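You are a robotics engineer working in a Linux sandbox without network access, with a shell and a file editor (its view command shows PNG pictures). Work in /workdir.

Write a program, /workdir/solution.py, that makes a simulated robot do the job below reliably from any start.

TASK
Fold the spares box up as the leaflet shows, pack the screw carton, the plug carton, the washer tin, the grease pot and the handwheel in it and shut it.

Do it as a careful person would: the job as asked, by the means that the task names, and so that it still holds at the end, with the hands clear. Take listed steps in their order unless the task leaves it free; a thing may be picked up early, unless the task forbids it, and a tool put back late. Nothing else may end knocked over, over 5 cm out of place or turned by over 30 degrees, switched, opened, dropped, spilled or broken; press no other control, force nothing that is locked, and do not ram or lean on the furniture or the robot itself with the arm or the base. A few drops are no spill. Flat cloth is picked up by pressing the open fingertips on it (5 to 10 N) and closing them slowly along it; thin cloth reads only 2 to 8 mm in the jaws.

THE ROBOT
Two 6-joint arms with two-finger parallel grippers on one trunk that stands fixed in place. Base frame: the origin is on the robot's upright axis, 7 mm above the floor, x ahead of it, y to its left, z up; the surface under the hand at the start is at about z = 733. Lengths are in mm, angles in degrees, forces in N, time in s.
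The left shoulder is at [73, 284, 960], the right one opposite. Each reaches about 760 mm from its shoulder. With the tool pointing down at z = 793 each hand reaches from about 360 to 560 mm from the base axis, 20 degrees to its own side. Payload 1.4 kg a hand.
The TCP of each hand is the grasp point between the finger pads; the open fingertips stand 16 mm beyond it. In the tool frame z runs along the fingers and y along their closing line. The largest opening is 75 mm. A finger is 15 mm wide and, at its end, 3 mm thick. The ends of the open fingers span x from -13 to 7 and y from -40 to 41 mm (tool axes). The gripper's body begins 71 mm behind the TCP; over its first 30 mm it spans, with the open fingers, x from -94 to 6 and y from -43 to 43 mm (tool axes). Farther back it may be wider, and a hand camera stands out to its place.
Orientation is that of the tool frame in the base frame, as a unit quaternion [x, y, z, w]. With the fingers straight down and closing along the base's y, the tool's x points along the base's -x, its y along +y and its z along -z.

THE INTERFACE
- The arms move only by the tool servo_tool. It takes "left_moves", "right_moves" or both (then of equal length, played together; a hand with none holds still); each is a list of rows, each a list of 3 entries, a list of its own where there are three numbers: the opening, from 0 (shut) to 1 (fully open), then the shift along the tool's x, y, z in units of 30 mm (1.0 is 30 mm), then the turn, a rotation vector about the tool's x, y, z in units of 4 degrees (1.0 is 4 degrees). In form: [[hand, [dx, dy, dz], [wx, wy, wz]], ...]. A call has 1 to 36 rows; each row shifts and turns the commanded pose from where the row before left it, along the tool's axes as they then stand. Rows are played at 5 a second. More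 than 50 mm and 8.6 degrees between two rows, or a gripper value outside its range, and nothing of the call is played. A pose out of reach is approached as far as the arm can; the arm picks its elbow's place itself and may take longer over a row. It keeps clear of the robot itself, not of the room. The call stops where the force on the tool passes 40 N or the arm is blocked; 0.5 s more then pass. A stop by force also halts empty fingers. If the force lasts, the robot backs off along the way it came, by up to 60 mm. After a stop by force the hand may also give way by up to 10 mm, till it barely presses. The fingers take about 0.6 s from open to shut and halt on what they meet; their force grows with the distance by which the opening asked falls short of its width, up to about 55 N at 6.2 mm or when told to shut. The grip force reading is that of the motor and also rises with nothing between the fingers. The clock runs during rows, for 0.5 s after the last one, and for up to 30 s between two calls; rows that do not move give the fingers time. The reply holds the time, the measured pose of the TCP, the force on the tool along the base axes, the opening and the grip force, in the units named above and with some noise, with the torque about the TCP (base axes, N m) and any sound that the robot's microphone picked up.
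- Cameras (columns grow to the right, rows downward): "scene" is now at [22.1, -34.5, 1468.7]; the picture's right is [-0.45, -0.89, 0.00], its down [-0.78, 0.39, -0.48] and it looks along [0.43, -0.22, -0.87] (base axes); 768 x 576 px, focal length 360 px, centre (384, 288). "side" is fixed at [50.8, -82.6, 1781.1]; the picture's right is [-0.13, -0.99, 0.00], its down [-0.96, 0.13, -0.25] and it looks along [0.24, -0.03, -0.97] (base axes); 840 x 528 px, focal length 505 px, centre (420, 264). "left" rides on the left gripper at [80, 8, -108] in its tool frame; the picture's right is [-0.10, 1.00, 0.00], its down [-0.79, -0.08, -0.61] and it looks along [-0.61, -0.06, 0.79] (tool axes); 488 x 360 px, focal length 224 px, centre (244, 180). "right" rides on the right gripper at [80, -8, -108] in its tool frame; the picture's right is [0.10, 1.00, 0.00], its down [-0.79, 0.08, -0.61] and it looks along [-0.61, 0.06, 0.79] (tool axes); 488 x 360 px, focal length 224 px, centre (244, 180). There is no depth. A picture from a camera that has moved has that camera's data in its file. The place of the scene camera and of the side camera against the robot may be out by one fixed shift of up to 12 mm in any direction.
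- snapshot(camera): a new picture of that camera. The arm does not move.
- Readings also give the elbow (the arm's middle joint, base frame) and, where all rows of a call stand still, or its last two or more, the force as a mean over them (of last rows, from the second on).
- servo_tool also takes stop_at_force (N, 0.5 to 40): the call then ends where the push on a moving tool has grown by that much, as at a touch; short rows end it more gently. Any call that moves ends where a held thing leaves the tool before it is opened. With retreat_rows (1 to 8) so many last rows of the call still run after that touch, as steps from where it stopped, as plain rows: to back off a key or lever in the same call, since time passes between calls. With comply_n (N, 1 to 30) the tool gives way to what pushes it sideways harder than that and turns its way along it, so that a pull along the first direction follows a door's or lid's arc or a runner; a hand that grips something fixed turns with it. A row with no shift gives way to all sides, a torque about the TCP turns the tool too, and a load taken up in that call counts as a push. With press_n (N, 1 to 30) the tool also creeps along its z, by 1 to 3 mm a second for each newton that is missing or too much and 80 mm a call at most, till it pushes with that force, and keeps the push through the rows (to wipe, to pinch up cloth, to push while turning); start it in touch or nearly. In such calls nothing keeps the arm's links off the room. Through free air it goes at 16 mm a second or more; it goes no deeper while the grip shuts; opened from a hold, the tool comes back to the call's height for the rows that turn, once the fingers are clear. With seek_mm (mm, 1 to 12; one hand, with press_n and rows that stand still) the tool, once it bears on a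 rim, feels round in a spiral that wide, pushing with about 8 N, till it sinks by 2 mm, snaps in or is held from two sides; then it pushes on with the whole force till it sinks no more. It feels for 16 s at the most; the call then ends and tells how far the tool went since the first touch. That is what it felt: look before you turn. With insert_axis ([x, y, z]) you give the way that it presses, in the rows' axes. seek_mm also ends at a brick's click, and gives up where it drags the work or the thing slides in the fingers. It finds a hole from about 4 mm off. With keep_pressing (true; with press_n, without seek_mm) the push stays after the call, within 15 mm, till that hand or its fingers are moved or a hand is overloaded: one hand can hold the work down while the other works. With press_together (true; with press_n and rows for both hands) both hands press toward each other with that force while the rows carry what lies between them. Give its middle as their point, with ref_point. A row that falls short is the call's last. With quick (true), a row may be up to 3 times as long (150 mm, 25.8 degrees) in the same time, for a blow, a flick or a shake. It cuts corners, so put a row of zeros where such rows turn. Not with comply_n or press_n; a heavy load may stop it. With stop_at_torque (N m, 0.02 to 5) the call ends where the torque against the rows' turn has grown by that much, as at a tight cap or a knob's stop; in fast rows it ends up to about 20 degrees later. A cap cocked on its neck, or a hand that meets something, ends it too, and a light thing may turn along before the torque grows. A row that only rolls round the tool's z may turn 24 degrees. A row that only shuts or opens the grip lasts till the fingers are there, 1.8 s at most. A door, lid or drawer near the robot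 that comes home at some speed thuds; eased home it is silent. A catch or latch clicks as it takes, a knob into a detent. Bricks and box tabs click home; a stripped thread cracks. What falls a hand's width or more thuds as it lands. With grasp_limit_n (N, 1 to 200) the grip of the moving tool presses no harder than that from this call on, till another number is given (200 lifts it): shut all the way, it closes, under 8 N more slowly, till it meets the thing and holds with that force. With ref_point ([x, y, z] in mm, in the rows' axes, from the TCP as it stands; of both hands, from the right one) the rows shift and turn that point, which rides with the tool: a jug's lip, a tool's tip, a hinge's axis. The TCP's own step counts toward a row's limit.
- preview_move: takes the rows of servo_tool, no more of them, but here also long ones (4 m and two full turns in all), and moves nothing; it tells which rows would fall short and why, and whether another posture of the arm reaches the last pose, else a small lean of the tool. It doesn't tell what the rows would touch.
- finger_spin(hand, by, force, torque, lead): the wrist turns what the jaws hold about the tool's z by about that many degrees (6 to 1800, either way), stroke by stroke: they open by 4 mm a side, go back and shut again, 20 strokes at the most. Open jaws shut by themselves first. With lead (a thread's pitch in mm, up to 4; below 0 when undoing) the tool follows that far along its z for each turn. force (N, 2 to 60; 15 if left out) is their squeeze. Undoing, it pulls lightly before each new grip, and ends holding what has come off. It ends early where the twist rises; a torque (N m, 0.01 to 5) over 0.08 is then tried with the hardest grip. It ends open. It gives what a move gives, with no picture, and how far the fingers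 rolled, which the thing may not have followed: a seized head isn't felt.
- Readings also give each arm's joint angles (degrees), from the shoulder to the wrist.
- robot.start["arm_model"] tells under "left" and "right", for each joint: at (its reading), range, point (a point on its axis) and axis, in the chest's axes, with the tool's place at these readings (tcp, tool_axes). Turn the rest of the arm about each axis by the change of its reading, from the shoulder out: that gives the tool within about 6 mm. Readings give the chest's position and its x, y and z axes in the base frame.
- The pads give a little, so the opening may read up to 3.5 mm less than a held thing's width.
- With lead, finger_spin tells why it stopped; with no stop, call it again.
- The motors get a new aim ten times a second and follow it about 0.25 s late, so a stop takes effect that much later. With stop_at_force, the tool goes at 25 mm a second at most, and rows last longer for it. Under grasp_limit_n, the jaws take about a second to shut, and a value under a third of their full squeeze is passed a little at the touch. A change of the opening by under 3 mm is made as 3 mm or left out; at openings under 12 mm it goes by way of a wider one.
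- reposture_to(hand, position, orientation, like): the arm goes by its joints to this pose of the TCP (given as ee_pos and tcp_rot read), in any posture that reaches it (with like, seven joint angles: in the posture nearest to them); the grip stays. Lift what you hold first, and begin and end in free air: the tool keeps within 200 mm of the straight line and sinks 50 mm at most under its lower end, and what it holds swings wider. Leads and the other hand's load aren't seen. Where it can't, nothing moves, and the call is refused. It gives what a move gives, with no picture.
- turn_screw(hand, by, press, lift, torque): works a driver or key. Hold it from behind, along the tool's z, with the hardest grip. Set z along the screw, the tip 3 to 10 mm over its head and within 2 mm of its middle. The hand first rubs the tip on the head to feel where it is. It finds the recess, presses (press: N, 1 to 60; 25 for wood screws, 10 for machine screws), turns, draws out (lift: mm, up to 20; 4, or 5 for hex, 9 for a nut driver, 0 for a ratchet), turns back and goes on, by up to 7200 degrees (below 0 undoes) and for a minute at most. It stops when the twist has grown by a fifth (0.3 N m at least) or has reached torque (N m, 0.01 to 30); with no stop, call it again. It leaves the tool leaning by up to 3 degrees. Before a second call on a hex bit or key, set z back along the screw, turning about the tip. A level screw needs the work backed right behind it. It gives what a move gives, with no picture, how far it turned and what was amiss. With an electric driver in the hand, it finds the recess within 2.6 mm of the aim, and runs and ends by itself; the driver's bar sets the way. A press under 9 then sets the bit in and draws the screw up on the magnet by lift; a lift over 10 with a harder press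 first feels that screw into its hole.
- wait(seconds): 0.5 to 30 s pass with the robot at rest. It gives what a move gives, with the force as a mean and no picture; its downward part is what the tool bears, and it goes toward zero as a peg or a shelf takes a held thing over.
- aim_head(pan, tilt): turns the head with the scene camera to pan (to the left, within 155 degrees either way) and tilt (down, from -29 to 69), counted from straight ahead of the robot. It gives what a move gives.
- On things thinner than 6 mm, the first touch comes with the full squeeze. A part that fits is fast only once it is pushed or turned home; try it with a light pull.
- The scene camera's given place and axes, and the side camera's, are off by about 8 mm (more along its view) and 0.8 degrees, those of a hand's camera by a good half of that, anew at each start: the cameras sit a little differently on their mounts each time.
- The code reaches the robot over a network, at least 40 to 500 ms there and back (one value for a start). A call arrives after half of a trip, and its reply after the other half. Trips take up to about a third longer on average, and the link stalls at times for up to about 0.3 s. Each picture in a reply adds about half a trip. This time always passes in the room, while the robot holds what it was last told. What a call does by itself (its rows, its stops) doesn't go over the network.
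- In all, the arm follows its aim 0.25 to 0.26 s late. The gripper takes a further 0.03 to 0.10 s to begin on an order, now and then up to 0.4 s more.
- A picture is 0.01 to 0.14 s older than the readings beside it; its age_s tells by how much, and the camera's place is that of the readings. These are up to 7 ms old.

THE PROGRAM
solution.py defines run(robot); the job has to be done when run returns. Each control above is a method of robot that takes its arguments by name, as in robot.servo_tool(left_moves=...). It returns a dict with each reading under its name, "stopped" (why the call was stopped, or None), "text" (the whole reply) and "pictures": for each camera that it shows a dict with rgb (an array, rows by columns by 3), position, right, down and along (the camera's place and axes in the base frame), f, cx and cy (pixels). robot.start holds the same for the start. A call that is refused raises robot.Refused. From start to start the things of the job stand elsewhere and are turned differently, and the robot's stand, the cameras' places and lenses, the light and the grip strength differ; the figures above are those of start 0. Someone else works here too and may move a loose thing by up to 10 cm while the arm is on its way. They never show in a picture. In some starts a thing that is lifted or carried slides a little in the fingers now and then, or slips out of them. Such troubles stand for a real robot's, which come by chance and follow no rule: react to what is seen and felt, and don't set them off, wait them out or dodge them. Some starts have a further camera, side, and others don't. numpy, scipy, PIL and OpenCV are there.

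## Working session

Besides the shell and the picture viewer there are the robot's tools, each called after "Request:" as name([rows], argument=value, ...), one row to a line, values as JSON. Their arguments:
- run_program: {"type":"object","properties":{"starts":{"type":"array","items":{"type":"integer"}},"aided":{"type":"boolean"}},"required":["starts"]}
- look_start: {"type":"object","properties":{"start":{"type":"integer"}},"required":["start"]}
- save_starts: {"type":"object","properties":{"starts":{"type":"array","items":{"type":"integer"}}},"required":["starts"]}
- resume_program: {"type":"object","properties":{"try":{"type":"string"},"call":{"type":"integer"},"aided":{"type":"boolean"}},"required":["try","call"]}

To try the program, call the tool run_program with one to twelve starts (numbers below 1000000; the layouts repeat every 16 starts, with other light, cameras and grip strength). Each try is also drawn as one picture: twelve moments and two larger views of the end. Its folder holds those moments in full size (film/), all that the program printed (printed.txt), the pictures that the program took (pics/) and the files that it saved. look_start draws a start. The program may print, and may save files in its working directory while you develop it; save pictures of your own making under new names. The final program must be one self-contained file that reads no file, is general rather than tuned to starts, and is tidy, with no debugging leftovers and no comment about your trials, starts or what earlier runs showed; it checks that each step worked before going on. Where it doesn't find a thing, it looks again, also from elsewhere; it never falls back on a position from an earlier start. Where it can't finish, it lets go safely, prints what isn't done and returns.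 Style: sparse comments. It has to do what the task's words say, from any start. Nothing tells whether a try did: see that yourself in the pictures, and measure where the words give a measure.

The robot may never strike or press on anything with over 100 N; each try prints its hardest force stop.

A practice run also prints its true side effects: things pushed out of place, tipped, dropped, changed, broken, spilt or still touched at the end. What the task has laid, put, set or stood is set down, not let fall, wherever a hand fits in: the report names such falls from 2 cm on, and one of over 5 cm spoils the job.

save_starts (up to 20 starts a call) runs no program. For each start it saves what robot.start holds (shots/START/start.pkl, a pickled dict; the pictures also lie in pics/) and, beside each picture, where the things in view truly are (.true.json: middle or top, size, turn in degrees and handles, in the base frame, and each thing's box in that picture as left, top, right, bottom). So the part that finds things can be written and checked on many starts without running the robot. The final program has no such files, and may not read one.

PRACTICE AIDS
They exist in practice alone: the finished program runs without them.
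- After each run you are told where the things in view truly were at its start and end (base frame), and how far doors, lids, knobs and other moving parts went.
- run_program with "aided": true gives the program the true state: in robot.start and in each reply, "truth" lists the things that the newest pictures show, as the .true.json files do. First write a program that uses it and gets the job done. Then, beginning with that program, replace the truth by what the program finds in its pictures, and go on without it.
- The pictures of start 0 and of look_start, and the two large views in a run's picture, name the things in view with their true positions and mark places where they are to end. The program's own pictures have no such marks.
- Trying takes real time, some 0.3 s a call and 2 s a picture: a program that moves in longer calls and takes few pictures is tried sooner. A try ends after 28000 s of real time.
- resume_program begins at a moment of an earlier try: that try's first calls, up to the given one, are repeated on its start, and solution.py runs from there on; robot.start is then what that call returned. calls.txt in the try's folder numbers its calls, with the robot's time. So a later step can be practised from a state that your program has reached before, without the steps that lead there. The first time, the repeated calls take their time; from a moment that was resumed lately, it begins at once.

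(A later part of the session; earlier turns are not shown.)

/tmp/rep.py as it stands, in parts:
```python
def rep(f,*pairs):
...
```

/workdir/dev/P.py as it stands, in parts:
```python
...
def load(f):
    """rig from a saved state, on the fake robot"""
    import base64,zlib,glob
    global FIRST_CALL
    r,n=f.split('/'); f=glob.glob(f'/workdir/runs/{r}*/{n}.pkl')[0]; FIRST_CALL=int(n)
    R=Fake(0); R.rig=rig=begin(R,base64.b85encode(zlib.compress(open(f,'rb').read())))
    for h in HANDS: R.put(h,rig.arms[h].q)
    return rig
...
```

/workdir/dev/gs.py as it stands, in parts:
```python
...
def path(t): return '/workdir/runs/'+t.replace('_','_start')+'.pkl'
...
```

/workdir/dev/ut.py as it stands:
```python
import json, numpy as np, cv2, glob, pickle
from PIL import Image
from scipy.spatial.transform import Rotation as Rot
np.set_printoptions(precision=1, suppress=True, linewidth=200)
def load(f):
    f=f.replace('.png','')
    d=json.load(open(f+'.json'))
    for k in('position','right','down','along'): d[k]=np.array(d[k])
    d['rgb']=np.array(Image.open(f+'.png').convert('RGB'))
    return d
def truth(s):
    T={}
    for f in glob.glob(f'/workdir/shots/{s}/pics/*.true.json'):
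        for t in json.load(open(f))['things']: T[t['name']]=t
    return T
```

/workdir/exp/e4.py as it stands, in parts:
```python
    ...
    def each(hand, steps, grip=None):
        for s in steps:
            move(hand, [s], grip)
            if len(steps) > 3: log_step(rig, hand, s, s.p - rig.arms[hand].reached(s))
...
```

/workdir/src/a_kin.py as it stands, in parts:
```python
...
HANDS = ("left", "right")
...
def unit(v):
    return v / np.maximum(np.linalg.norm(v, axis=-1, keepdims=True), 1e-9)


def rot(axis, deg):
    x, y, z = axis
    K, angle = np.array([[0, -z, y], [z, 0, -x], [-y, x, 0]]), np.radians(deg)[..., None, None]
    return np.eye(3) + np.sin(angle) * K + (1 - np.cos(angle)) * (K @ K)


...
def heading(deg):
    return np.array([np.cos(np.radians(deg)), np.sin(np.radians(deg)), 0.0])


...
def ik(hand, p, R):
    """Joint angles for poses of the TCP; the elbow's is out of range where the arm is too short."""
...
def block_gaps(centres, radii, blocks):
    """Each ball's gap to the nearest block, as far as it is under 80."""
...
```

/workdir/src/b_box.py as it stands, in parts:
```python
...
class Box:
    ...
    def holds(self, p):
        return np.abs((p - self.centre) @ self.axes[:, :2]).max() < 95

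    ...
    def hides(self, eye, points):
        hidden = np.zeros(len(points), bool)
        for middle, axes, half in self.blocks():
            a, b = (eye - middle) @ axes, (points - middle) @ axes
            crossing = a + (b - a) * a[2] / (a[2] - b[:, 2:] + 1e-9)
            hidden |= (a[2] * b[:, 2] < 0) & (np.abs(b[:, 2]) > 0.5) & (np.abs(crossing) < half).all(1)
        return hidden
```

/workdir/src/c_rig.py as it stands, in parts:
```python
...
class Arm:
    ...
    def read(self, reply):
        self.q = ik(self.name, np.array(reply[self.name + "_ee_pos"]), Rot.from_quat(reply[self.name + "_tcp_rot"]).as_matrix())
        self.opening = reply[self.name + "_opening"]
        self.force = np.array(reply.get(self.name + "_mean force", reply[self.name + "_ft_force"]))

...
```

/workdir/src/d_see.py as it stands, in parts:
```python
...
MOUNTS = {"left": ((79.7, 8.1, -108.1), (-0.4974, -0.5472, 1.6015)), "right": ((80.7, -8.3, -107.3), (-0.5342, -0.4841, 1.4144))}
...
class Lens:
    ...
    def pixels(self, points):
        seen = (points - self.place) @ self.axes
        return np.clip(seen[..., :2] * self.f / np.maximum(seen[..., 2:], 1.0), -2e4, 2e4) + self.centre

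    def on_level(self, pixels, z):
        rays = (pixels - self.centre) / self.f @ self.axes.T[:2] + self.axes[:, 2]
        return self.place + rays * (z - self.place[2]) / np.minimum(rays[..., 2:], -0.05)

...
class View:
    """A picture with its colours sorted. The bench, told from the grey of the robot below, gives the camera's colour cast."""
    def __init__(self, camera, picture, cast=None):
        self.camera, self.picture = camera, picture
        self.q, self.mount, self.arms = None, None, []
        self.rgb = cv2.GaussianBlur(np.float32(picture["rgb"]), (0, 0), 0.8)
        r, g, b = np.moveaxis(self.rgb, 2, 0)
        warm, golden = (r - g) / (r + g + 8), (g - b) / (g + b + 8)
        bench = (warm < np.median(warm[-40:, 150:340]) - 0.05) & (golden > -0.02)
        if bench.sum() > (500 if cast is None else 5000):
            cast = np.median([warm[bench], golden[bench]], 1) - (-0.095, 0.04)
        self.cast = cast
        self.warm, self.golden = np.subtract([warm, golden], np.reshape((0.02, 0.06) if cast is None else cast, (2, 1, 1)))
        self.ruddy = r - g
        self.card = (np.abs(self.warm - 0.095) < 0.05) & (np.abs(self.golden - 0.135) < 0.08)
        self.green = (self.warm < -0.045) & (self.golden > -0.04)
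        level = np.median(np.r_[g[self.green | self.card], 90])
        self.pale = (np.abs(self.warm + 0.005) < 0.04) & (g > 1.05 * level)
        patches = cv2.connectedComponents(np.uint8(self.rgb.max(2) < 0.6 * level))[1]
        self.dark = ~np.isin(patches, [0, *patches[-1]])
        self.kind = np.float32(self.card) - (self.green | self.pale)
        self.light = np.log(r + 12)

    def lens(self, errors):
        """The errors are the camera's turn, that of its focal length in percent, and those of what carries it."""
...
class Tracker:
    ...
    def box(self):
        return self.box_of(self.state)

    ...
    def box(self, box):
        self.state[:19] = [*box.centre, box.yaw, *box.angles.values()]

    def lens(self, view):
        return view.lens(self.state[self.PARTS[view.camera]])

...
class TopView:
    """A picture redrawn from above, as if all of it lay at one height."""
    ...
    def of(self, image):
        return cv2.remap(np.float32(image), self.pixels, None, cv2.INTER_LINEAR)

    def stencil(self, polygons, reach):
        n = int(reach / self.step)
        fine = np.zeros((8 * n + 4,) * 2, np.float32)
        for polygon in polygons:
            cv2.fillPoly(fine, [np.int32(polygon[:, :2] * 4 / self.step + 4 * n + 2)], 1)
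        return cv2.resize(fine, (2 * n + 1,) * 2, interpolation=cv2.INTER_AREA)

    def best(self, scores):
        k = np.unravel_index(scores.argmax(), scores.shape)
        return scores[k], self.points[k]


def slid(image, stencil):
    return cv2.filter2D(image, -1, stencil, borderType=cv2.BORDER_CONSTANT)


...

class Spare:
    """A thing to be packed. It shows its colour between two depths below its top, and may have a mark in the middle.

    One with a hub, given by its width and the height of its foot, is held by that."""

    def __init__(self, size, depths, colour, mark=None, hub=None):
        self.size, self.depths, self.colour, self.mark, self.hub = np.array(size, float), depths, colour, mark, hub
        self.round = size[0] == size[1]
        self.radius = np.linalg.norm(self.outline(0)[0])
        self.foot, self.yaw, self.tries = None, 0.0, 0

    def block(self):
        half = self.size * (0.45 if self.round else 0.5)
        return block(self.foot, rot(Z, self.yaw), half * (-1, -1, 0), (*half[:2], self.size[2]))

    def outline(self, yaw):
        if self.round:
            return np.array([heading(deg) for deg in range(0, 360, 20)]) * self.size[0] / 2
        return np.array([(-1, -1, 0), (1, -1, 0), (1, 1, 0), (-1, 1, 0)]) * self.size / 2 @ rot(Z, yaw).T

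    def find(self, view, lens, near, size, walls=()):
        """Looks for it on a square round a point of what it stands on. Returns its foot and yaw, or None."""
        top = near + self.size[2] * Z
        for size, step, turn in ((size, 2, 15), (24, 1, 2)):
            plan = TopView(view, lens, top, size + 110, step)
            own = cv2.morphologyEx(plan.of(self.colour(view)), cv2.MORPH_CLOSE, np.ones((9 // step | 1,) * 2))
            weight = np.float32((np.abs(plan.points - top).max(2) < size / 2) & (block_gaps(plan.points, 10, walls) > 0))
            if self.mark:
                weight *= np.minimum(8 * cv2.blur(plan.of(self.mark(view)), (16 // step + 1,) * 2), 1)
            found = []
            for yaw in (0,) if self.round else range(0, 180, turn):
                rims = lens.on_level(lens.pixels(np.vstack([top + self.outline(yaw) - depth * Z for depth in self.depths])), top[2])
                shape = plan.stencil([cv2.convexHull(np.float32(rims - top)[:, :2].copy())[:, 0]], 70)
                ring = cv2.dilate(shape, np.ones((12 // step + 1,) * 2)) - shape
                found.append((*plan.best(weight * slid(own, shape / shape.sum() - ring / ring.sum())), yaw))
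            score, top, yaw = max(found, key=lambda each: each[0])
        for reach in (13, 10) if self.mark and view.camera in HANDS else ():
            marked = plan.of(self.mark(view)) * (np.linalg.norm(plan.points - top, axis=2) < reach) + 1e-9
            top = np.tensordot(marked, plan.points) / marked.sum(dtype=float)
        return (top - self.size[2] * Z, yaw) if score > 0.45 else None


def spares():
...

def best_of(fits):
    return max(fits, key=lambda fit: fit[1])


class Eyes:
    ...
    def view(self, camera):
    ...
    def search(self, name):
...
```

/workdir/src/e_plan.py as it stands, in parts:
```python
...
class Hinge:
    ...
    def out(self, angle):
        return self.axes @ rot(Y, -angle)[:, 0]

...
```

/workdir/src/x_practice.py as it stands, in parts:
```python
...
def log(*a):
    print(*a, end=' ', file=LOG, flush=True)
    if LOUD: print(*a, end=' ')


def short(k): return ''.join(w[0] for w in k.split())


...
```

View /workdir/v/a.png

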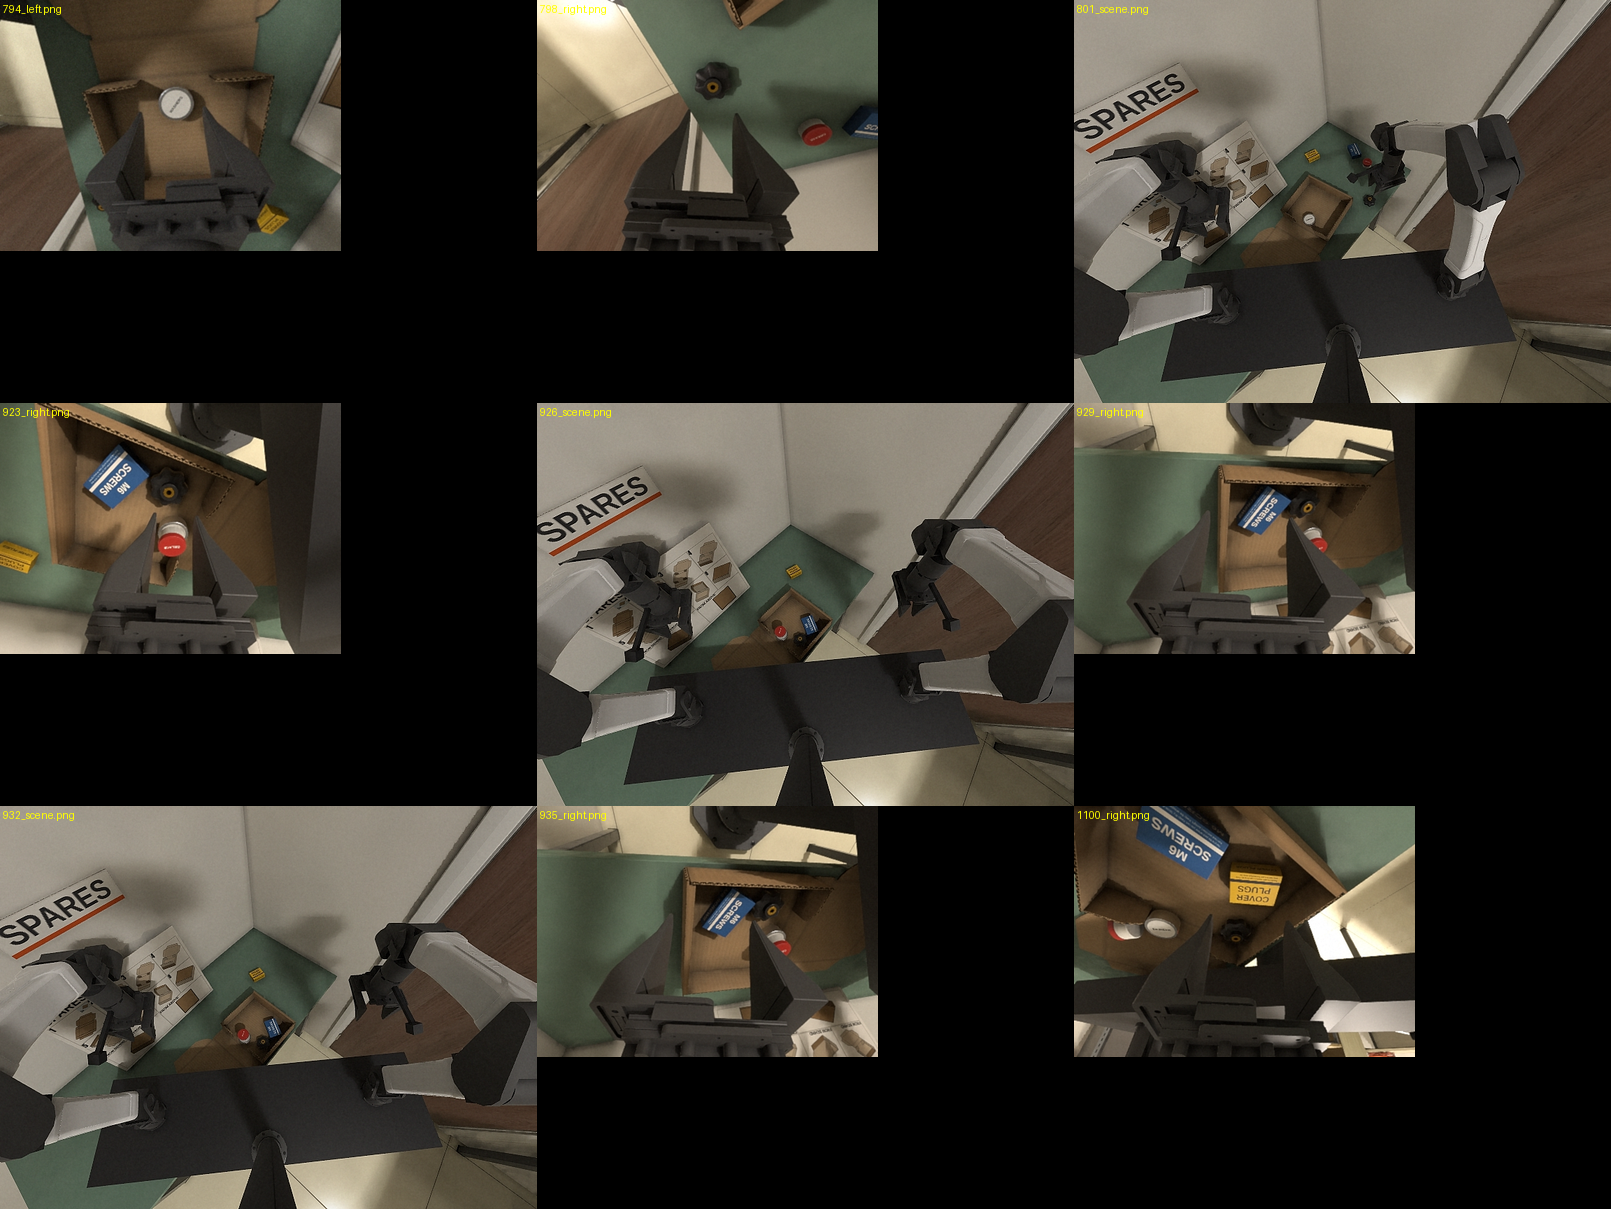

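```bash
cd /workdir/dev; cat gg.py | head -30; ls -d ../runs/* | sed 's/.*\///; s/_.*//' | uniq -c | awk '$1>3' | tr '\n' ' '; cat > hs.py <<'E'
"""test set of spare sightings: every picture of packing/set-aside phases with an approximate lens and the true place"""
from P import *
import glob,json
from PIL import Image
def pictures(run):
    r='/workdir/runs/'+run
    calls=[int(l.split()[0]) for l in open(r+'/calls.txt') if 'snapshot' in l]
    pics=sorted(glob.glob(r+'/pics/*.png'),key=lambda f:int(f.split('/')[-1].split('_')[0]))
    pics=pics[len(pics)-len(calls):] if len(pics)>=len(calls) else pics; calls=calls[len(calls)-len(pics):]
    return dict(zip(calls,pics))
if __name__=='__main__':
    f=pictures('144_start17')[686]; print(open(f[:-3]+'json').read()[:900])
E
python3 hs.py
```

```text
import P,glob,sys
from P import *
def loadg(f):
    names,T,(c,yaw,ang),vs=pickle.load(open(f,'rb')); views=[];lenses=[]
    for cam,pic,cast,l,arms in vs:
        v=View(cam,pic,cast); v.arms=arms; views.append(v); lenses.append(Lens(**l))
    return names,T,Box(c,yaw,ang),views,lenses
def scan(f):
    names,T,box,views,lenses=loadg(f); names=list(shapes(names[-1])[0]); moving=borne_by(names); clears=[v.past_arms(l) for v,l in zip(views,lenses)]
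    @cache
    def score(a):
        s=box.folded(dict(zip(names,a))); return sum(v.likeness(l,c,s,moving) for v,l,c in zip(views,lenses,clears))
    best=[tuple(s[n] for n in names) for s in shapes(names[-1])]
    for step in (2,1,1): best=[near for a in sorted(set(best),key=score)[-5:] for near in product(*((x-step,x,x+step) for x in a))]
    return names,[T.get(n,np.nan) for n in names],max(best,key=score)
def show(fs,out='/workdir/v/a.png',size=330):
    rows=[]
    for f in fs:
        names,T,box,views,lenses=loadg(f); ims=[]; tb=box.folded({n:T[n] for n in PANELS if n in T})
        for v,l in zip(views,lenses):
            px=np.vstack([l.pixels(tb.outline(n)) for n in borne_by(names)]); c=(px.max(0)+px.min(0))/2; k=size/(min(np.ptp(px,axis=0).max(),480)+30)
            M=np.array([[k,0,size/2-k*c[0]],[0,k,size/2-k*c[1]]]); im=cv2.warpAffine(np.uint8(np.clip(v.picture['rgb']*1.5,0,255)),M,(size,size),flags=cv2.INTER_CUBIC)
            for b,col in ((box,(255,0,0)),(tb,(0,255,255))):
                for n in borne_by(names):
                    for p in l.pixels(b.outline(n))*k+M[:,2]: cv2.circle(im,tuple(map(int,p)),2,col,-1)
            ims.append(im)
        rows.append(np.hstack(ims+[0*ims[0]]*(3-len(ims))))
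    cv2.imwrite(out,np.vstack(rows)[...,::-1])
if __name__=='__main__':
    for pat in sys.argv[1:]:
      5 029      12 105      12 121      12 133      12 144 {"position": [447.3, -198.2, 977.4], "right": [-0.8884, 0.0068, -0.4588], "down": [-0.1816, 0.913, 0.3653], "along": [0.4215, 0.408, -0.8099], "f": 223.6, "cx": 244.0, "cy": 180.0, "age_s": 0.024}
```

```bash
cd /workdir/dev; ls ../runs/121_start3/spots.txt ../runs/133_start3/spots.txt; python3 - <<E
from hs import *
for run in ('144_start17','144_start22'):
  for g in sorted(glob.glob(f'/workdir/runs/{run}/g*.pkl'))[:30]:
    n=g.split('/')[-1][1:-4]
    if not os.path.exists(f'/workdir/runs/{run}/{n}.pkl'): continue
    rig=load(f'{run}/{n}')
    for cam,pic,cast,l,arms in pickle.load(open(g,'rb'))[3][2:]:
        A=Rot.from_matrix(np.transpose([pic[k] for k in ('right','down','along')])).as_matrix()
        R=A@Rot.from_rotvec(MOUNTS[cam][1]).as_matrix().T; p=pic['position']-R@MOUNTS[cam][0]
        v=View(cam,pic,cast); v.q=ik(cam,p,R); v.mount=np.median(rig.eyes.mounts[cam],0)
        L=rig.eyes.tracker.lens(v); print(cam,(l['place']-L.place)@L.axes,Rot.from_matrix(L.axes.T@l['axes']).as_rotvec(degrees=True),end=';')
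  print()
E
```

```text
../runs/121_start3/spots.txt
../runs/133_start3/spots.txt
right [ 0.6 -0.2 -1. ] [ 0. -0.  0.];right [ 0.1 -0.7 -1.2] [ 0.1 -0.   0.1];right [ 0.7 -0.5 -1. ] [-0. -0.  0.];right [ 0.8 -0.7 -0.5] [-0.1 -0.   0.2];right [-0.6  0.  -0.7] [ 0. -0.  0.];right [ 0.1 -0.6 -0.6] [ 0. -0.  0.];right [ 0.2 -1.2 -0.9] [-0.1 -0.   0.1];right [ 0.2 -0.  -0.9] [ 0.1 -0.1  0.1];right [ 0.1 -0.2 -1.2] [ 0.  -0.1  0. ];right [ 1.1 -0.6 -0.9] [ 0.1 -0.1  0. ];right [ 0.9 -0.5 -1.1] [-0.  -0.   0.1];right [ 0.5 -0.4 -1.1] [ 0.  -0.1  0.1];right [ 0.2 -1.2 -0.4] [-0.   0.   0.1];right [ 0.4 -0.9 -1. ] [-0.  -0.   0.1];right [ 0.4 -0.9 -0.8] [-0.1 -0.   0.1];right [ 1.  -0.6 -1.2] [ 0.1 -0.   0. ];right [ 0.2 -0.5 -1.2] [-0. -0.  0.];
right [ 1.3 -0.7 -0.4] [-0.1 -0.1  0. ];right [ 0.8 -0.5 -0.9] [ 0.  0. -0.];right [ 0.3 -0.9 -0.5] [-0.2 -0.   0.1];right [ 0.7 -0.5 -1.2] [0.  0.  0.2];right [ 0.7 -0.4 -0.7] [ 0.  -0.1  0.1];right [ 0.2 -1.  -0.7] [-0.1 -0.   0.1];right [ 0.5 -0.2 -1.1] [ 0.  -0.1  0.1];right [ 0.  -0.5 -0.8] [-0.1  0.   0.1];right [-0.4 -0.8 -1. ] [-0.   0.1  0.1];right [ 0.3 -0.5 -1.2] [ 0.  -0.1  0.1];right [-0.8  0.1 -1. ] [ 0. -0. -0.];right [ 0.7 -0.3 -1. ] [-0.  -0.   0.1];right [ 0.6 -1.  -0.6] [-0.1 -0.1 -0. ];right [ 0.9 -0.4 -0.7] [ 0. -0.  0.];right [ 0.6 -0.5 -1.2] [-0.  -0.   0.1];
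```

```bash
cd /workdir/dev; python3 - <<'E'
s=open('hs.py').read()
s=s[:s.index("if __name__")]+'''
NAMES={short(k):k for k in spares()}
def picture(f):
    pic=json.load(open(f[:-3]+'json')); pic['rgb']=np.array(Image.open(f).convert('RGB')); pic['position']=np.array(pic['position']); return pic
def cases(run):
    r='/workdir/runs/'+run; L=open(r+'/log.txt').read(); m=re.search(r'<p@(\\d+)',L)
    if not m: return []
    a=int(m[1]); m2=re.search(r'<(lf|err|end)@(\\d+)',L[m.end():]); b=int(m2[2]) if m2 else 9999
    off=np.array([*map(float,re.findall(r'=> \\[([^]]*)\\]',L[:m.start()])[-1].split()),0])
    try: rig=load(f'{run}/{b}')
    except Exception as e: print(run,e); return []
    S=[l.split() for l in open(r+'/spots.txt')]; out=[]; seen=set()
    first=min([int(s[0]) for s in S if int(s[0])>a and s[2]!='scene'],default=b)
    for n,f in pictures(run).items():
        if not first<=n<b: continue
        cam=f.split('_')[-1][:-4]; pic=json.load(open(f[:-3]+'json')); pic['position']=np.array(pic['position']); v=View.__new__(View); v.camera,v.picture=cam,pic
        if cam in HANDS:
            A=Rot.from_matrix(np.transpose([pic[k] for k in ('right','down','along')])).as_matrix()
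            R=A@Rot.from_rotvec(MOUNTS[cam][1]).as_matrix().T; v.q=ik(cam,pic['position']-R@MOUNTS[cam][0],R); v.mount=np.median(rig.eyes.mounts[cam],0)
        lens=rig.eyes.tracker.lens(v)
        for k,name in NAMES.items():
            E=[(int(s[0]),np.array([float(s[-2]),float(s[-1]),rig.box.centre[2]])+off) for s in S if s[1]==k]
            prev=[e for e in E if e[0]<=n][-1:]; nxt=[e for e in E if e[0]>=n][:1]
            if not prev: continue
            if nxt and np.linalg.norm(prev[0][1]-nxt[0][1])>2:
                if nxt[0][0]-n>7: continue
                prev=nxt
            foot=prev[0][1].copy(); inside=rig.box.holds(foot); foot[2]+=3*inside; top=foot+24*Z; px=lens.pixels(top)
            if (px<15).any() or (px>2*lens.centre-15).any() or rig.box.hides(lens.place,top[None])[0]: continue
            if cam in HANDS and (np.linalg.norm(top-lens.place)>350 or px[1]>150+max(abs(px[0]-244)-70,0)*.7): continue
            key=(name,cam,*(px//6),n//40 if cam=='scene' else 0)
            if key in seen: continue
            seen.add(key); out.append((name,cam,f,vars(lens),rig.eyes.casts[cam],foot,inside))
    return out
def crops(C,res=None,out='/workdir/v/a.png',cols=12):
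    ims=[]
    for i,(name,cam,f,l,cast,foot,inside) in enumerate(C):
        lens=Lens(**l); pl=TopView(None,lens,foot+24*Z,119,1); im=np.uint8(np.clip(pl.of(picture(f)['rgb'])*1.4,0,255)).copy()
        if res is not None and res[i] is not None: cv2.circle(im,tuple(map(int,res[i][:2]+60)),2,(255,0,255),-1)
        cv2.putText(im,f.split('start')[1].split('/')[0]+cam[0],(1,10),0,.35,(255,255,0)); ims.append(im)
    ims+=[ims[0]*0]*(-len(ims)%cols); cv2.imwrite(out,np.vstack([np.hstack(ims[i:i+cols]) for i in range(0,len(ims),cols)])[...,::-1])
def test(C,size=260):
    res=[]
    for name,cam,f,l,cast,foot,inside in C:
        r=spares()[name].find(View(cam,picture(f),cast),Lens(**l),foot+(5,-4,0),size); res.append(None if r is None else r[0]-foot)
    return res
if __name__=='__main__':
    C=[c for p in sys.argv[1:] for r in sorted(glob.glob(f'/workdir/runs/{p}_*')) for c in cases(r.split('/')[-1])]
    pickle.dump(C,open('hs.pkl','wb'))
    import collections; print(collections.Counter((short(c[0]),c[1]=='scene',bool(c[6])) for c in C))
'''
open('hs.py','w').write(s)
E
time python3 hs.py 121 133 144; time python3 - <<E
from hs import *
C=[c for c in pickle.load(open('hs.pkl','rb')) if c[0]=='handwheel']
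res=test(C); bad=[i for i,r in enumerate(res) if r is None or np.linalg.norm(r)>8]
print(len(C),len(bad)); crops([C[i] for i in bad][:96],[res[i] for i in bad])
E
```

```text
Counter({('h', False, False): 73, ('gp', False, False): 67, ('pc', False, False): 63, ('h', True, False): 62, ('sc', True, True): 61, ('wt', False, False): 60, ('wt', False, True): 57, ('sc', False, False): 56, ('gp', False, True): 56, ('pc', True, False): 55, ('gp', True, False): 51, ('wt', True, True): 51, ('gp', True, True): 49, ('sc', False, True): 48, ('pc', True, True): 48, ('h', False, True): 46, ('wt', True, False): 45, ('h', True, True): 42, ('sc', True, False): 30, ('pc', False, True): 29})
223 113
real	0m3.137s
user	0m2.695s
sys	0m0.117s
/workdir/src/d_see.py:359: RuntimeWarning: invalid value encountered in divide
  found.append((*plan.best(weight * slid(own, shape / shape.sum() - ring / ring.sum())), yaw))

real	0m11.170s
user	0m10.535s
sys	0m0.641s
```

View /workdir/v/a.png

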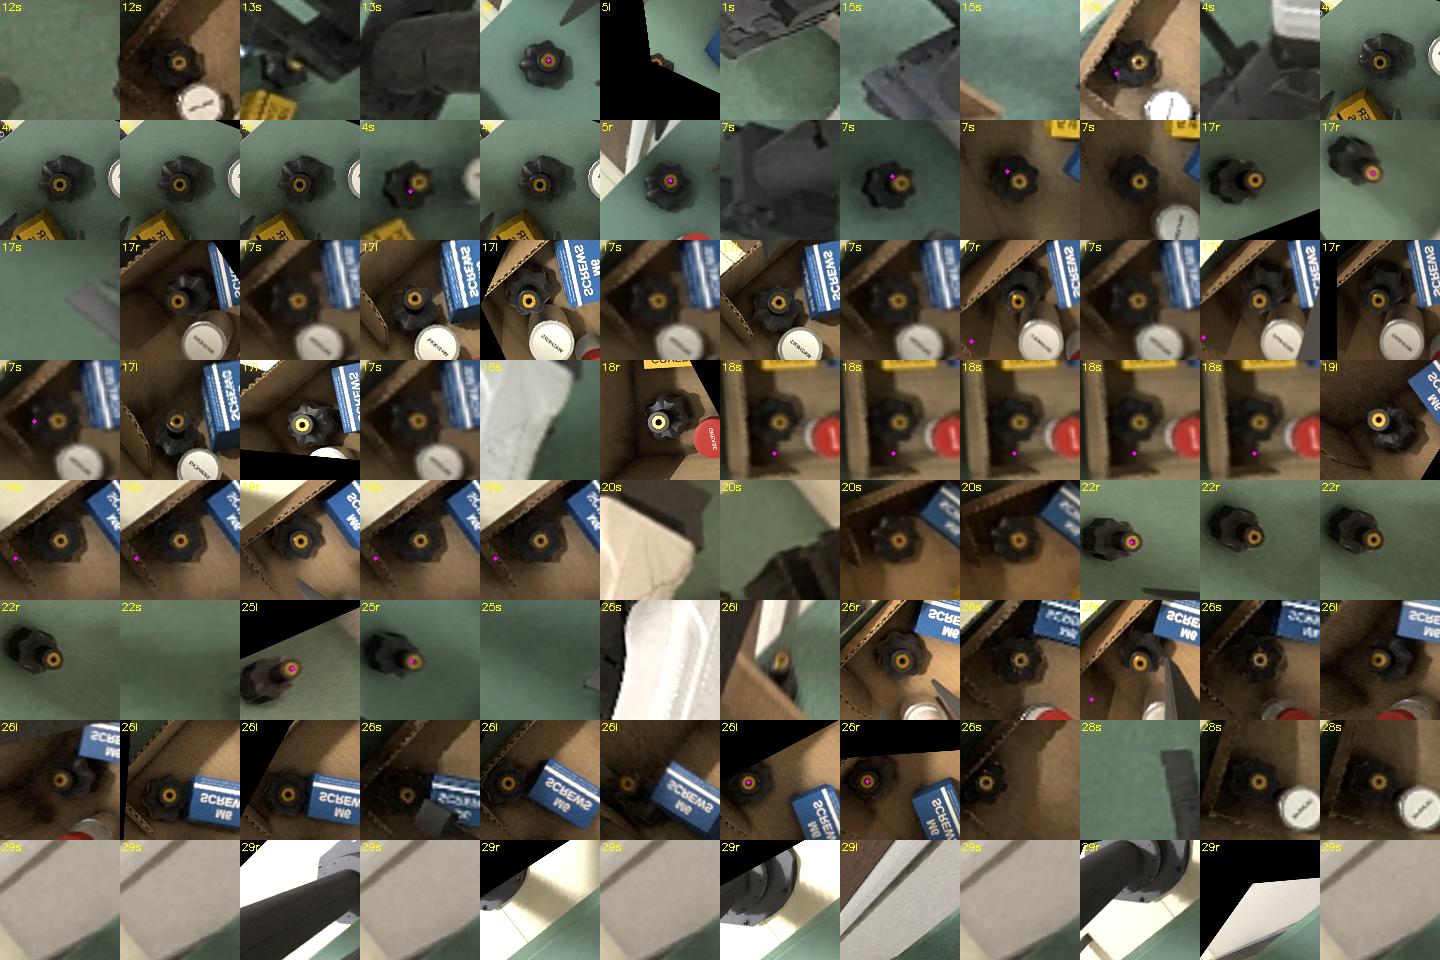

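```bash
cd /workdir/dev; cat > /tmp/t.py <<'E'
from hs import *
C=[c for c in pickle.load(open('hs.pkl','rb')) if c[0]=='handwheel']
rr=np.hypot(*np.mgrid[-13:14,-13:14])
def feat(view,lens,top,size,R=11,k=10):
    plan=TopView(view,lens,top,size,1)
    red=plan.of(view.rgb[...,0]); gold=plan.of(view.golden); disc=np.float32((rr<7)&(rr>2)); disc/=disc.sum(); ring=np.uint8(np.abs(rr-R)<0.6)
    a=slid(red,disc); b=cv2.dilate(cv2.blur(red,(3,3)),ring)
    y=red*gold; ya=slid(y,disc); yb=cv2.dilate(cv2.blur(np.abs(y),(3,3)),ring)
    return plan,[(a-b)/(a+k),slid(gold,disc)-cv2.dilate(cv2.blur(np.abs(gold),(3,3)),ring),(ya-yb)/(np.abs(ya)+4),(ya-yb)/(b+k),(ya-yb)/(slid(red,ring/ring.sum())+k)]
out=[]
for name,cam,f,l,cast,foot,inside in C:
    plan,F=feat(View(cam,picture(f),cast),Lens(**l),foot+24*Z,500)
    near=np.linalg.norm((plan.points-foot)[...,:2],axis=2)<40
    out.append([(x[near].max(),x[~near].max()) for x in F])
out=np.array(out); pickle.dump(out,open('/tmp/o.pkl','wb'))
np.set_printoptions(precision=2)
for sc in (1,0):
    m=np.array([(c[1]=='scene')==sc and '144_start29' not in c[2] for c in C])
    for j in range(out.shape[1]): print(sc,j,'pos',np.percentile(out[m,j,0],(5,10,15,20,25,30,50)),'neg',np.percentile(out[m,j,1],(50,80,90,95,100)))
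E
time python3 - < /tmp/t.py
```

```text
1 0 pos [-0.    0.01  0.02  0.23  0.25  0.27  0.38] neg [0.06 0.17 0.23 0.29 0.35]
1 1 pos [-0.    0.    0.01  0.02  0.03  0.05  0.08] neg [0.02 0.03 0.04 0.05 0.11]
1 2 pos [-0.01  0.01  0.03  0.36  0.39  0.45  0.54] neg [0.07 0.11 0.2  0.39 0.54]
1 3 pos [-0.    0.    0.    0.11  0.12  0.14  0.23] neg [0.02 0.04 0.07 0.11 0.2 ]
1 4 pos [-0.    0.    0.    0.15  0.16  0.18  0.29] neg [0.03 0.05 0.1  0.16 0.26]
0 0 pos [0.16 0.25 0.28 0.3  0.33 0.34 0.43] neg [0.04 0.13 0.2  0.23 0.5 ]
0 1 pos [0.14 0.16 0.17 0.19 0.21 0.24 0.3 ] neg [0.01 0.02 0.03 0.04 0.12]
0 2 pos [0.63 0.66 0.7  0.71 0.74 0.78 0.82] neg [0.03 0.07 0.13 0.32 0.63]
0 3 pos [0.2  0.24 0.26 0.28 0.32 0.38 0.5 ] neg [0.   0.01 0.03 0.07 0.21]
0 4 pos [0.28 0.32 0.34 0.39 0.43 0.56 0.7 ] neg [0.   0.02 0.04 0.11 0.41]
real	0m20.757s
user	0m20.754s
sys	0m0.556s
```

```bash
cd /workdir/dev; python3 - <<'E'
from rep import rep
rep('d_see.py',
('class Spare:','def best_of'),
'''class Spare:
    """A thing to be packed. It shows its colour down to some depth below its top."""

    hub = None

    def __init__(self, size, depth=0, colour=None):
        self.size, self.depth, self.colour = np.array(size, float), depth, colour
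        self.round = size[0] == size[1]
        self.radius = np.linalg.norm(self.outline(0)[0])
        self.foot, self.yaw, self.tries = None, 0.0, 0

    def block(self):
        half = self.size * (0.45 if self.round else 0.5)
        return block(self.foot, rot(Z, self.yaw), half * (-1, -1, 0), (*half[:2], self.size[2]))

    def outline(self, yaw):
        if self.round:
            return np.array([heading(deg) for deg in range(0, 360, 20)]) * self.size[0] / 2
        return np.array([(-1, -1, 0), (1, -1, 0), (1, 1, 0), (-1, 1, 0)]) * self.size / 2 @ rot(Z, yaw).T

    def scores(self, plan, lens, top, turn):
        """For each yaw, how well it fits at each point of the plan."""
        own = cv2.morphologyEx(plan.of(self.colour(plan.view)), cv2.MORPH_CLOSE, np.ones((9 // plan.step | 1,) * 2))
        for yaw in (0,) if self.round else range(0, 180, turn):
            lower = lens.on_level(lens.pixels(top + self.outline(yaw) - self.depth * Z), top[2]) - top
            shape = plan.stencil([cv2.convexHull(np.float32([*self.outline(yaw), *lower])[:, :2].copy())[:, 0]], 70)
            ring = cv2.dilate(shape, np.ones((12 // plan.step + 1,) * 2)) - shape
            yield slid(own, shape / shape.sum() - ring / (ring.sum() + 1)), yaw

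    def find(self, view, lens, near, size, walls=()):
        """Looks for it on a square round a point of what it stands on. Returns its foot and yaw, or None."""
        top = near + self.size[2] * Z
        for size, step, turn in ((size, 2, 15), (24, 1, 2)):
            plan = TopView(view, lens, top, size + 110, step)
            open_ground = (np.abs(plan.points - top).max(2) < size / 2) & (block_gaps(plan.points, 10, walls) > 0)
            score, top, yaw = max(((*plan.best(open_ground * scores), yaw) for scores, yaw in self.scores(plan, lens, top, turn)),
                                  key=lambda each: each[0])
        return (top - self.size[2] * Z, yaw) if score > 0.45 else None


class Handwheel(Spare):
    """It is known by the brass bush in its black hub, and held by that hub, given by its width and the height of its foot."""

    hub = (22, 12)

    def scores(self, plan, lens, top, turn):
        brass, radii = plan.of(plan.view.rgb[..., 0] * plan.view.golden), np.hypot(*np.mgrid[-12:13:plan.step, -12:13:plan.step])
        bush = slid(brass, (radii < 8) / (radii < 8).sum())
        around = cv2.dilate(cv2.GaussianBlur(np.abs(brass), (0, 0), 1 / plan.step), np.uint8(np.abs(radii - 12) < 0.6 * plan.step))
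        black = plan.of(plan.view.black)
        yield (bush - around) / (np.abs(bush) + 4) * np.minimum(4 * slid(black, (radii > 9) / (radii > 9).sum()), 2), 0


def spares():
    return {
        "screw carton": Spare((68, 44, 22), 22, lambda view: view.golden < -0.1),
        "plug carton": Spare((54, 40, 22), 22, lambda view: (view.golden > 0.3) & (view.warm < 0.25)),
        "washer tin": Spare((46, 46, 20), 0, lambda view: view.pale),
        "grease pot": Spare((40, 40, 24), 8, lambda view: view.warm > 0.25),
        "handwheel": Handwheel((46, 46, 24)),
    }


''',
'''        patches = cv2.connectedComponents(np.uint8(self.rgb.max(2) < 0.6 * level))[1]
        self.dark = ~np.isin(patches, [0, *patches[-1]])
''','''        self.black = g < 0.75 * level
''')
E
cat rep.py; grep -n "def best_of" -B3 ../src/d_see.py; cat > /tmp/t.py <<'E'
from hs import *
A=pickle.load(open('hs.pkl','rb')); B=[];RB=[]
for name in sys.argv[1:]:
    C=[c for c in A if c[0]==NAMES[name]]
    res=test(C); miss=[i for i,r in enumerate(res) if r is None and '144_start29' not in C[i][2]]; bad=[i for i,r in enumerate(res) if r is not None and np.linalg.norm(r)>10]
    print(name,len(C),len(miss),len(bad)); B+=[C[i] for i in bad+miss]; RB+=[res[i] for i in bad+miss]
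crops(B[:108],RB)
E
time python3 - h < /tmp/t.py
```

```text
def rep(f,*pairs):
    s=open('/workdir/src/'+f).read()
    for a,b in zip(pairs[::2],pairs[1::2]):
        if isinstance(a,tuple):
            i=s.index(a[0]); j=s.index(a[1],i+1) if a[1] else len(s); s=s[:i]+b+s[j:]
        else:
            assert s.count(a)==1,(s.count(a),a); s=s.replace(a,b)
    open('/workdir/src/'+f,'w').write(s)
384-    }
385-
386-
387:def best_of(fits):
h 223 12 29
real	0m6.939s
user	0m6.755s
sys	0m0.380s
```

View /workdir/v/a.png

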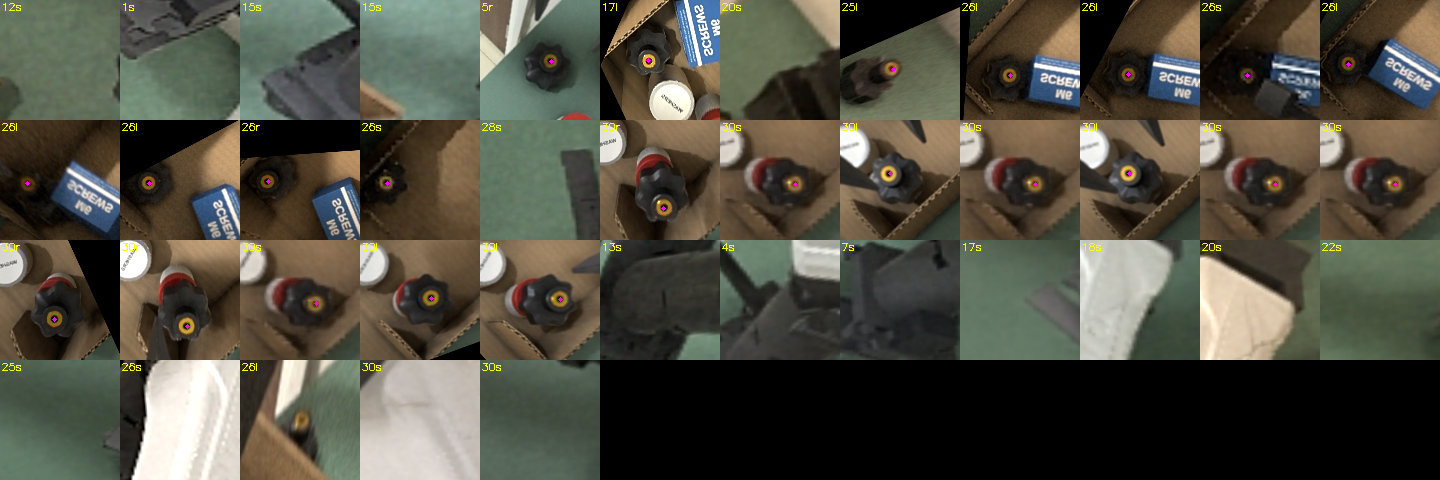

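```bash
cd /workdir/dev; cat > /tmp/t2.py <<'E'
from hs import *
A=pickle.load(open('hs.pkl','rb')); B=[];RB=[]
for name in sys.argv[1:]:
    C=[c for c in A if c[0]==NAMES[name]]
    if name in ('sc','pc'): C=C[::2]
    res=test(C,500 if name in ('h','wt','gp') else 260); miss=[i for i,r in enumerate(res) if r is None and name!='h' and C[i][1]!='scene']; bad=[i for i,r in enumerate(res) if r is not None and np.linalg.norm(r)>(50 if name=='h' else 14) and not re.search('144_start(26|30)',C[i][2])]
    print(name,len(C),len(miss),len(bad)); B+=[C[i][:5]+(C[i][5]+res[i],0) for i in bad]+[C[i] for i in miss]; RB+=[0*Z for i in bad]+[None]*len(miss)
crops(B[:108],RB)
E
time python3 - h wt gp sc pc < /tmp/t2.py
```

```text
h 223 0 7
wt 213 0 5
gp 223 12 3
sc 98 1 4
pc 98 0 6
real	1m11.096s
user	1m7.900s
sys	0m3.151s
```

View /workdir/v/a.png

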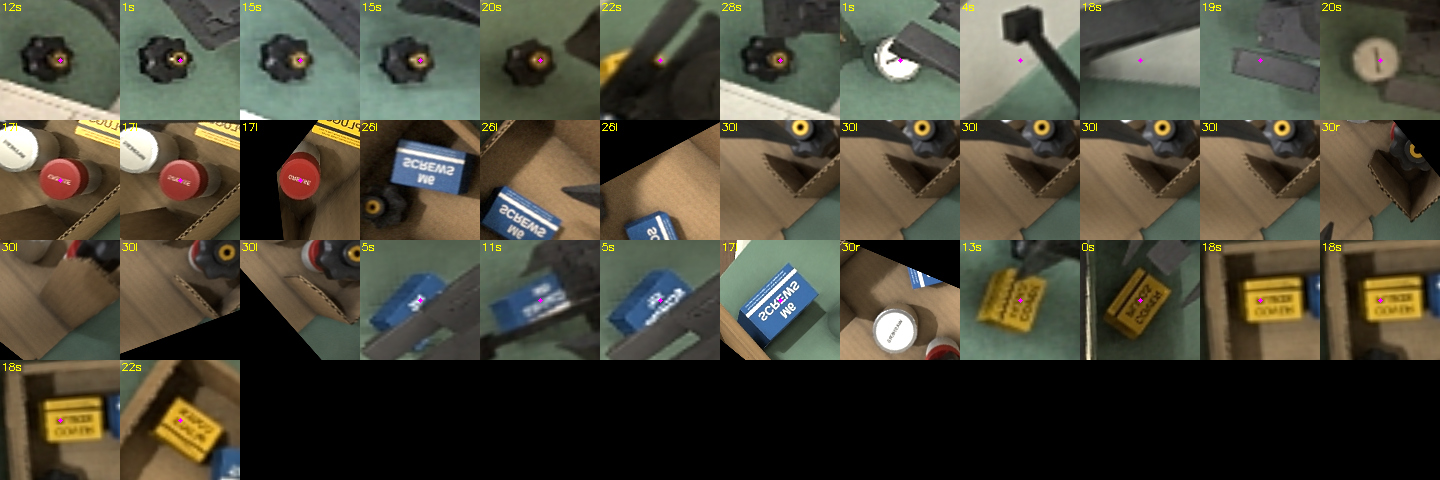

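```bash
cd /workdir/dev; python3 - <<'E'
from hs import *
A=[c for c in pickle.load(open('hs.pkl','rb')) if c[0]=='plug carton' and not re.search('144_start(26|30)',c[2])]
R=[]
for name,cam,f,l,cast,foot,inside in A:
    v=View(cam,picture(f),cast); pl=TopView(v,Lens(**l),foot+22*Z,24,1); g=pl.of(v.golden); 
    card=(v.warm>0.04)&(v.warm<0.2)&(v.rgb[...,1]<70)
    R.append((cam=='scene',np.percentile(g,25),np.median(g),np.percentile(v.golden[card],95)))
R=np.array(R); np.set_printoptions(precision=2)
for sc in (0,1):
    m=(R[:,0]==sc)&(R[:,2]>0.25); print([np.percentile(R[m,j],(0,5,50,95,100)) for j in (1,2,3)])
E
```

```text
[array([0.08, 0.29, 0.43, 0.48, 0.51]), array([0.31, 0.36, 0.47, 0.52, 0.54]), array([0.17, 0.18, 0.4 , 0.61, 0.64])]
[array([0.07, 0.35, 0.46, 0.48, 0.49]), array([0.29, 0.41, 0.48, 0.51, 0.52]), array([0.12, 0.15, 0.16, 0.17, 0.17])]
```

```bash
cd /workdir/dev; python3 - <<'E'
from hs import *
A=[c for c in pickle.load(open('hs.pkl','rb')) if c[0]=='plug carton' and re.search('144_start(18|22)',c[2]) and c[6] and c[1]=='scene']
ims=[]
for name,cam,f,l,cast,foot,inside in A[::3]:
    v=View(cam,picture(f),cast); pl=TopView(v,Lens(**l),foot+22*Z,119,0.5); print(v.cast*100, test([(name,cam,f,l,cast,foot,inside)]))
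    ims.append(np.vstack([pl.of(v.rgb),np.dstack([pl.of(v.golden>0.3)*255,pl.of(v.golden)*400,pl.of(v.golden>0.38)*255])]))
cv2.imwrite('../v/a.png',np.hstack(ims)[...,::-1])
E
```

```text
[-0.4  3.9] [array([-17.,   3.,   0.])]
[-0.5  4. ] [array([-16.,   4.,   0.])]
[2.  7.4] [array([-12.,  -8.,   0.])]
[2.  7.6] [array([-12.,  -6.,   0.])][ WARN:0@1.447] global loadsave.cpp:1063 imwrite_ Unsupported depth image for selected encoder is fallbacked to CV_8U.
```

View /workdir/v/a.png

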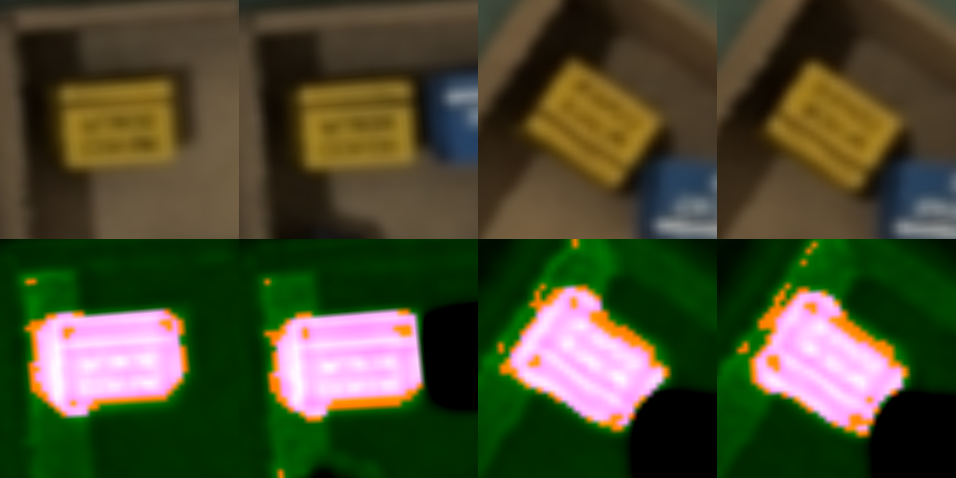

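```bash
cd /workdir/dev; python3 - <<'E'
import hs,P
from hs import *
A=[c for c in pickle.load(open('hs.pkl','rb')) if c[0]=='plug carton' and not re.search('144_start(26|30)',c[2])]
V=[View(c[1],picture(c[2]),c[4]) for c in A]
for thr in (0,8,14,20):
    sp=Spare((54,40,22),22,lambda v:(v.golden>0.3)&(v.warm<0.25)&(v.rgb[...,0]*v.golden>thr)); E={}
    for c,v in zip(A,V):
        r=sp.find(v,Lens(**c[3]),c[5],40); d=unit((c[5]-c[3]['place'])*(1,1,0))
        E.setdefault((c[1]=='scene',bool(c[6])),[]).append(np.nan if r is None else (r[0]-c[5])@d)
    print(thr,{k:(int(np.isnan(e).sum()),np.nanpercentile(e,(2,20,50,80,98)).round()) for k,e in E.items()})
E
```

```text
0 {(True, False): (11, array([-5., -2., -0.,  1.,  2.])), (False, False): (0, array([-7., -4., -2.,  1.,  5.])), (False, True): (0, array([-6., -2.,  1.,  4.,  8.])), (True, True): (0, array([-16.,  -7.,   3.,   3.,   8.]))}
8 {(True, False): (11, array([-6., -2., -0.,  1.,  2.])), (False, False): (0, array([-7., -4., -2.,  1.,  5.])), (False, True): (0, array([-6., -2.,  1.,  4.,  8.])), (True, True): (0, array([-12.,  -0.,   2.,   3.,   7.]))}
14 {(True, False): (11, array([-5., -2., -0.,  1.,  2.])), (False, False): (0, array([-7., -4., -2.,  2.,  5.])), (False, True): (0, array([-6., -2.,  2.,  4.,  9.])), (True, True): (0, array([0., 1., 2., 3., 6.]))}
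20 {(True, False): (11, array([-5., -1., -0.,  2.,  4.])), (False, False): (0, array([-7., -4., -2.,  2.,  5.])), (False, True): (0, array([-6., -2.,  2.,  3.,  6.])), (True, True): (0, array([0., 1., 2., 3., 6.]))}
```

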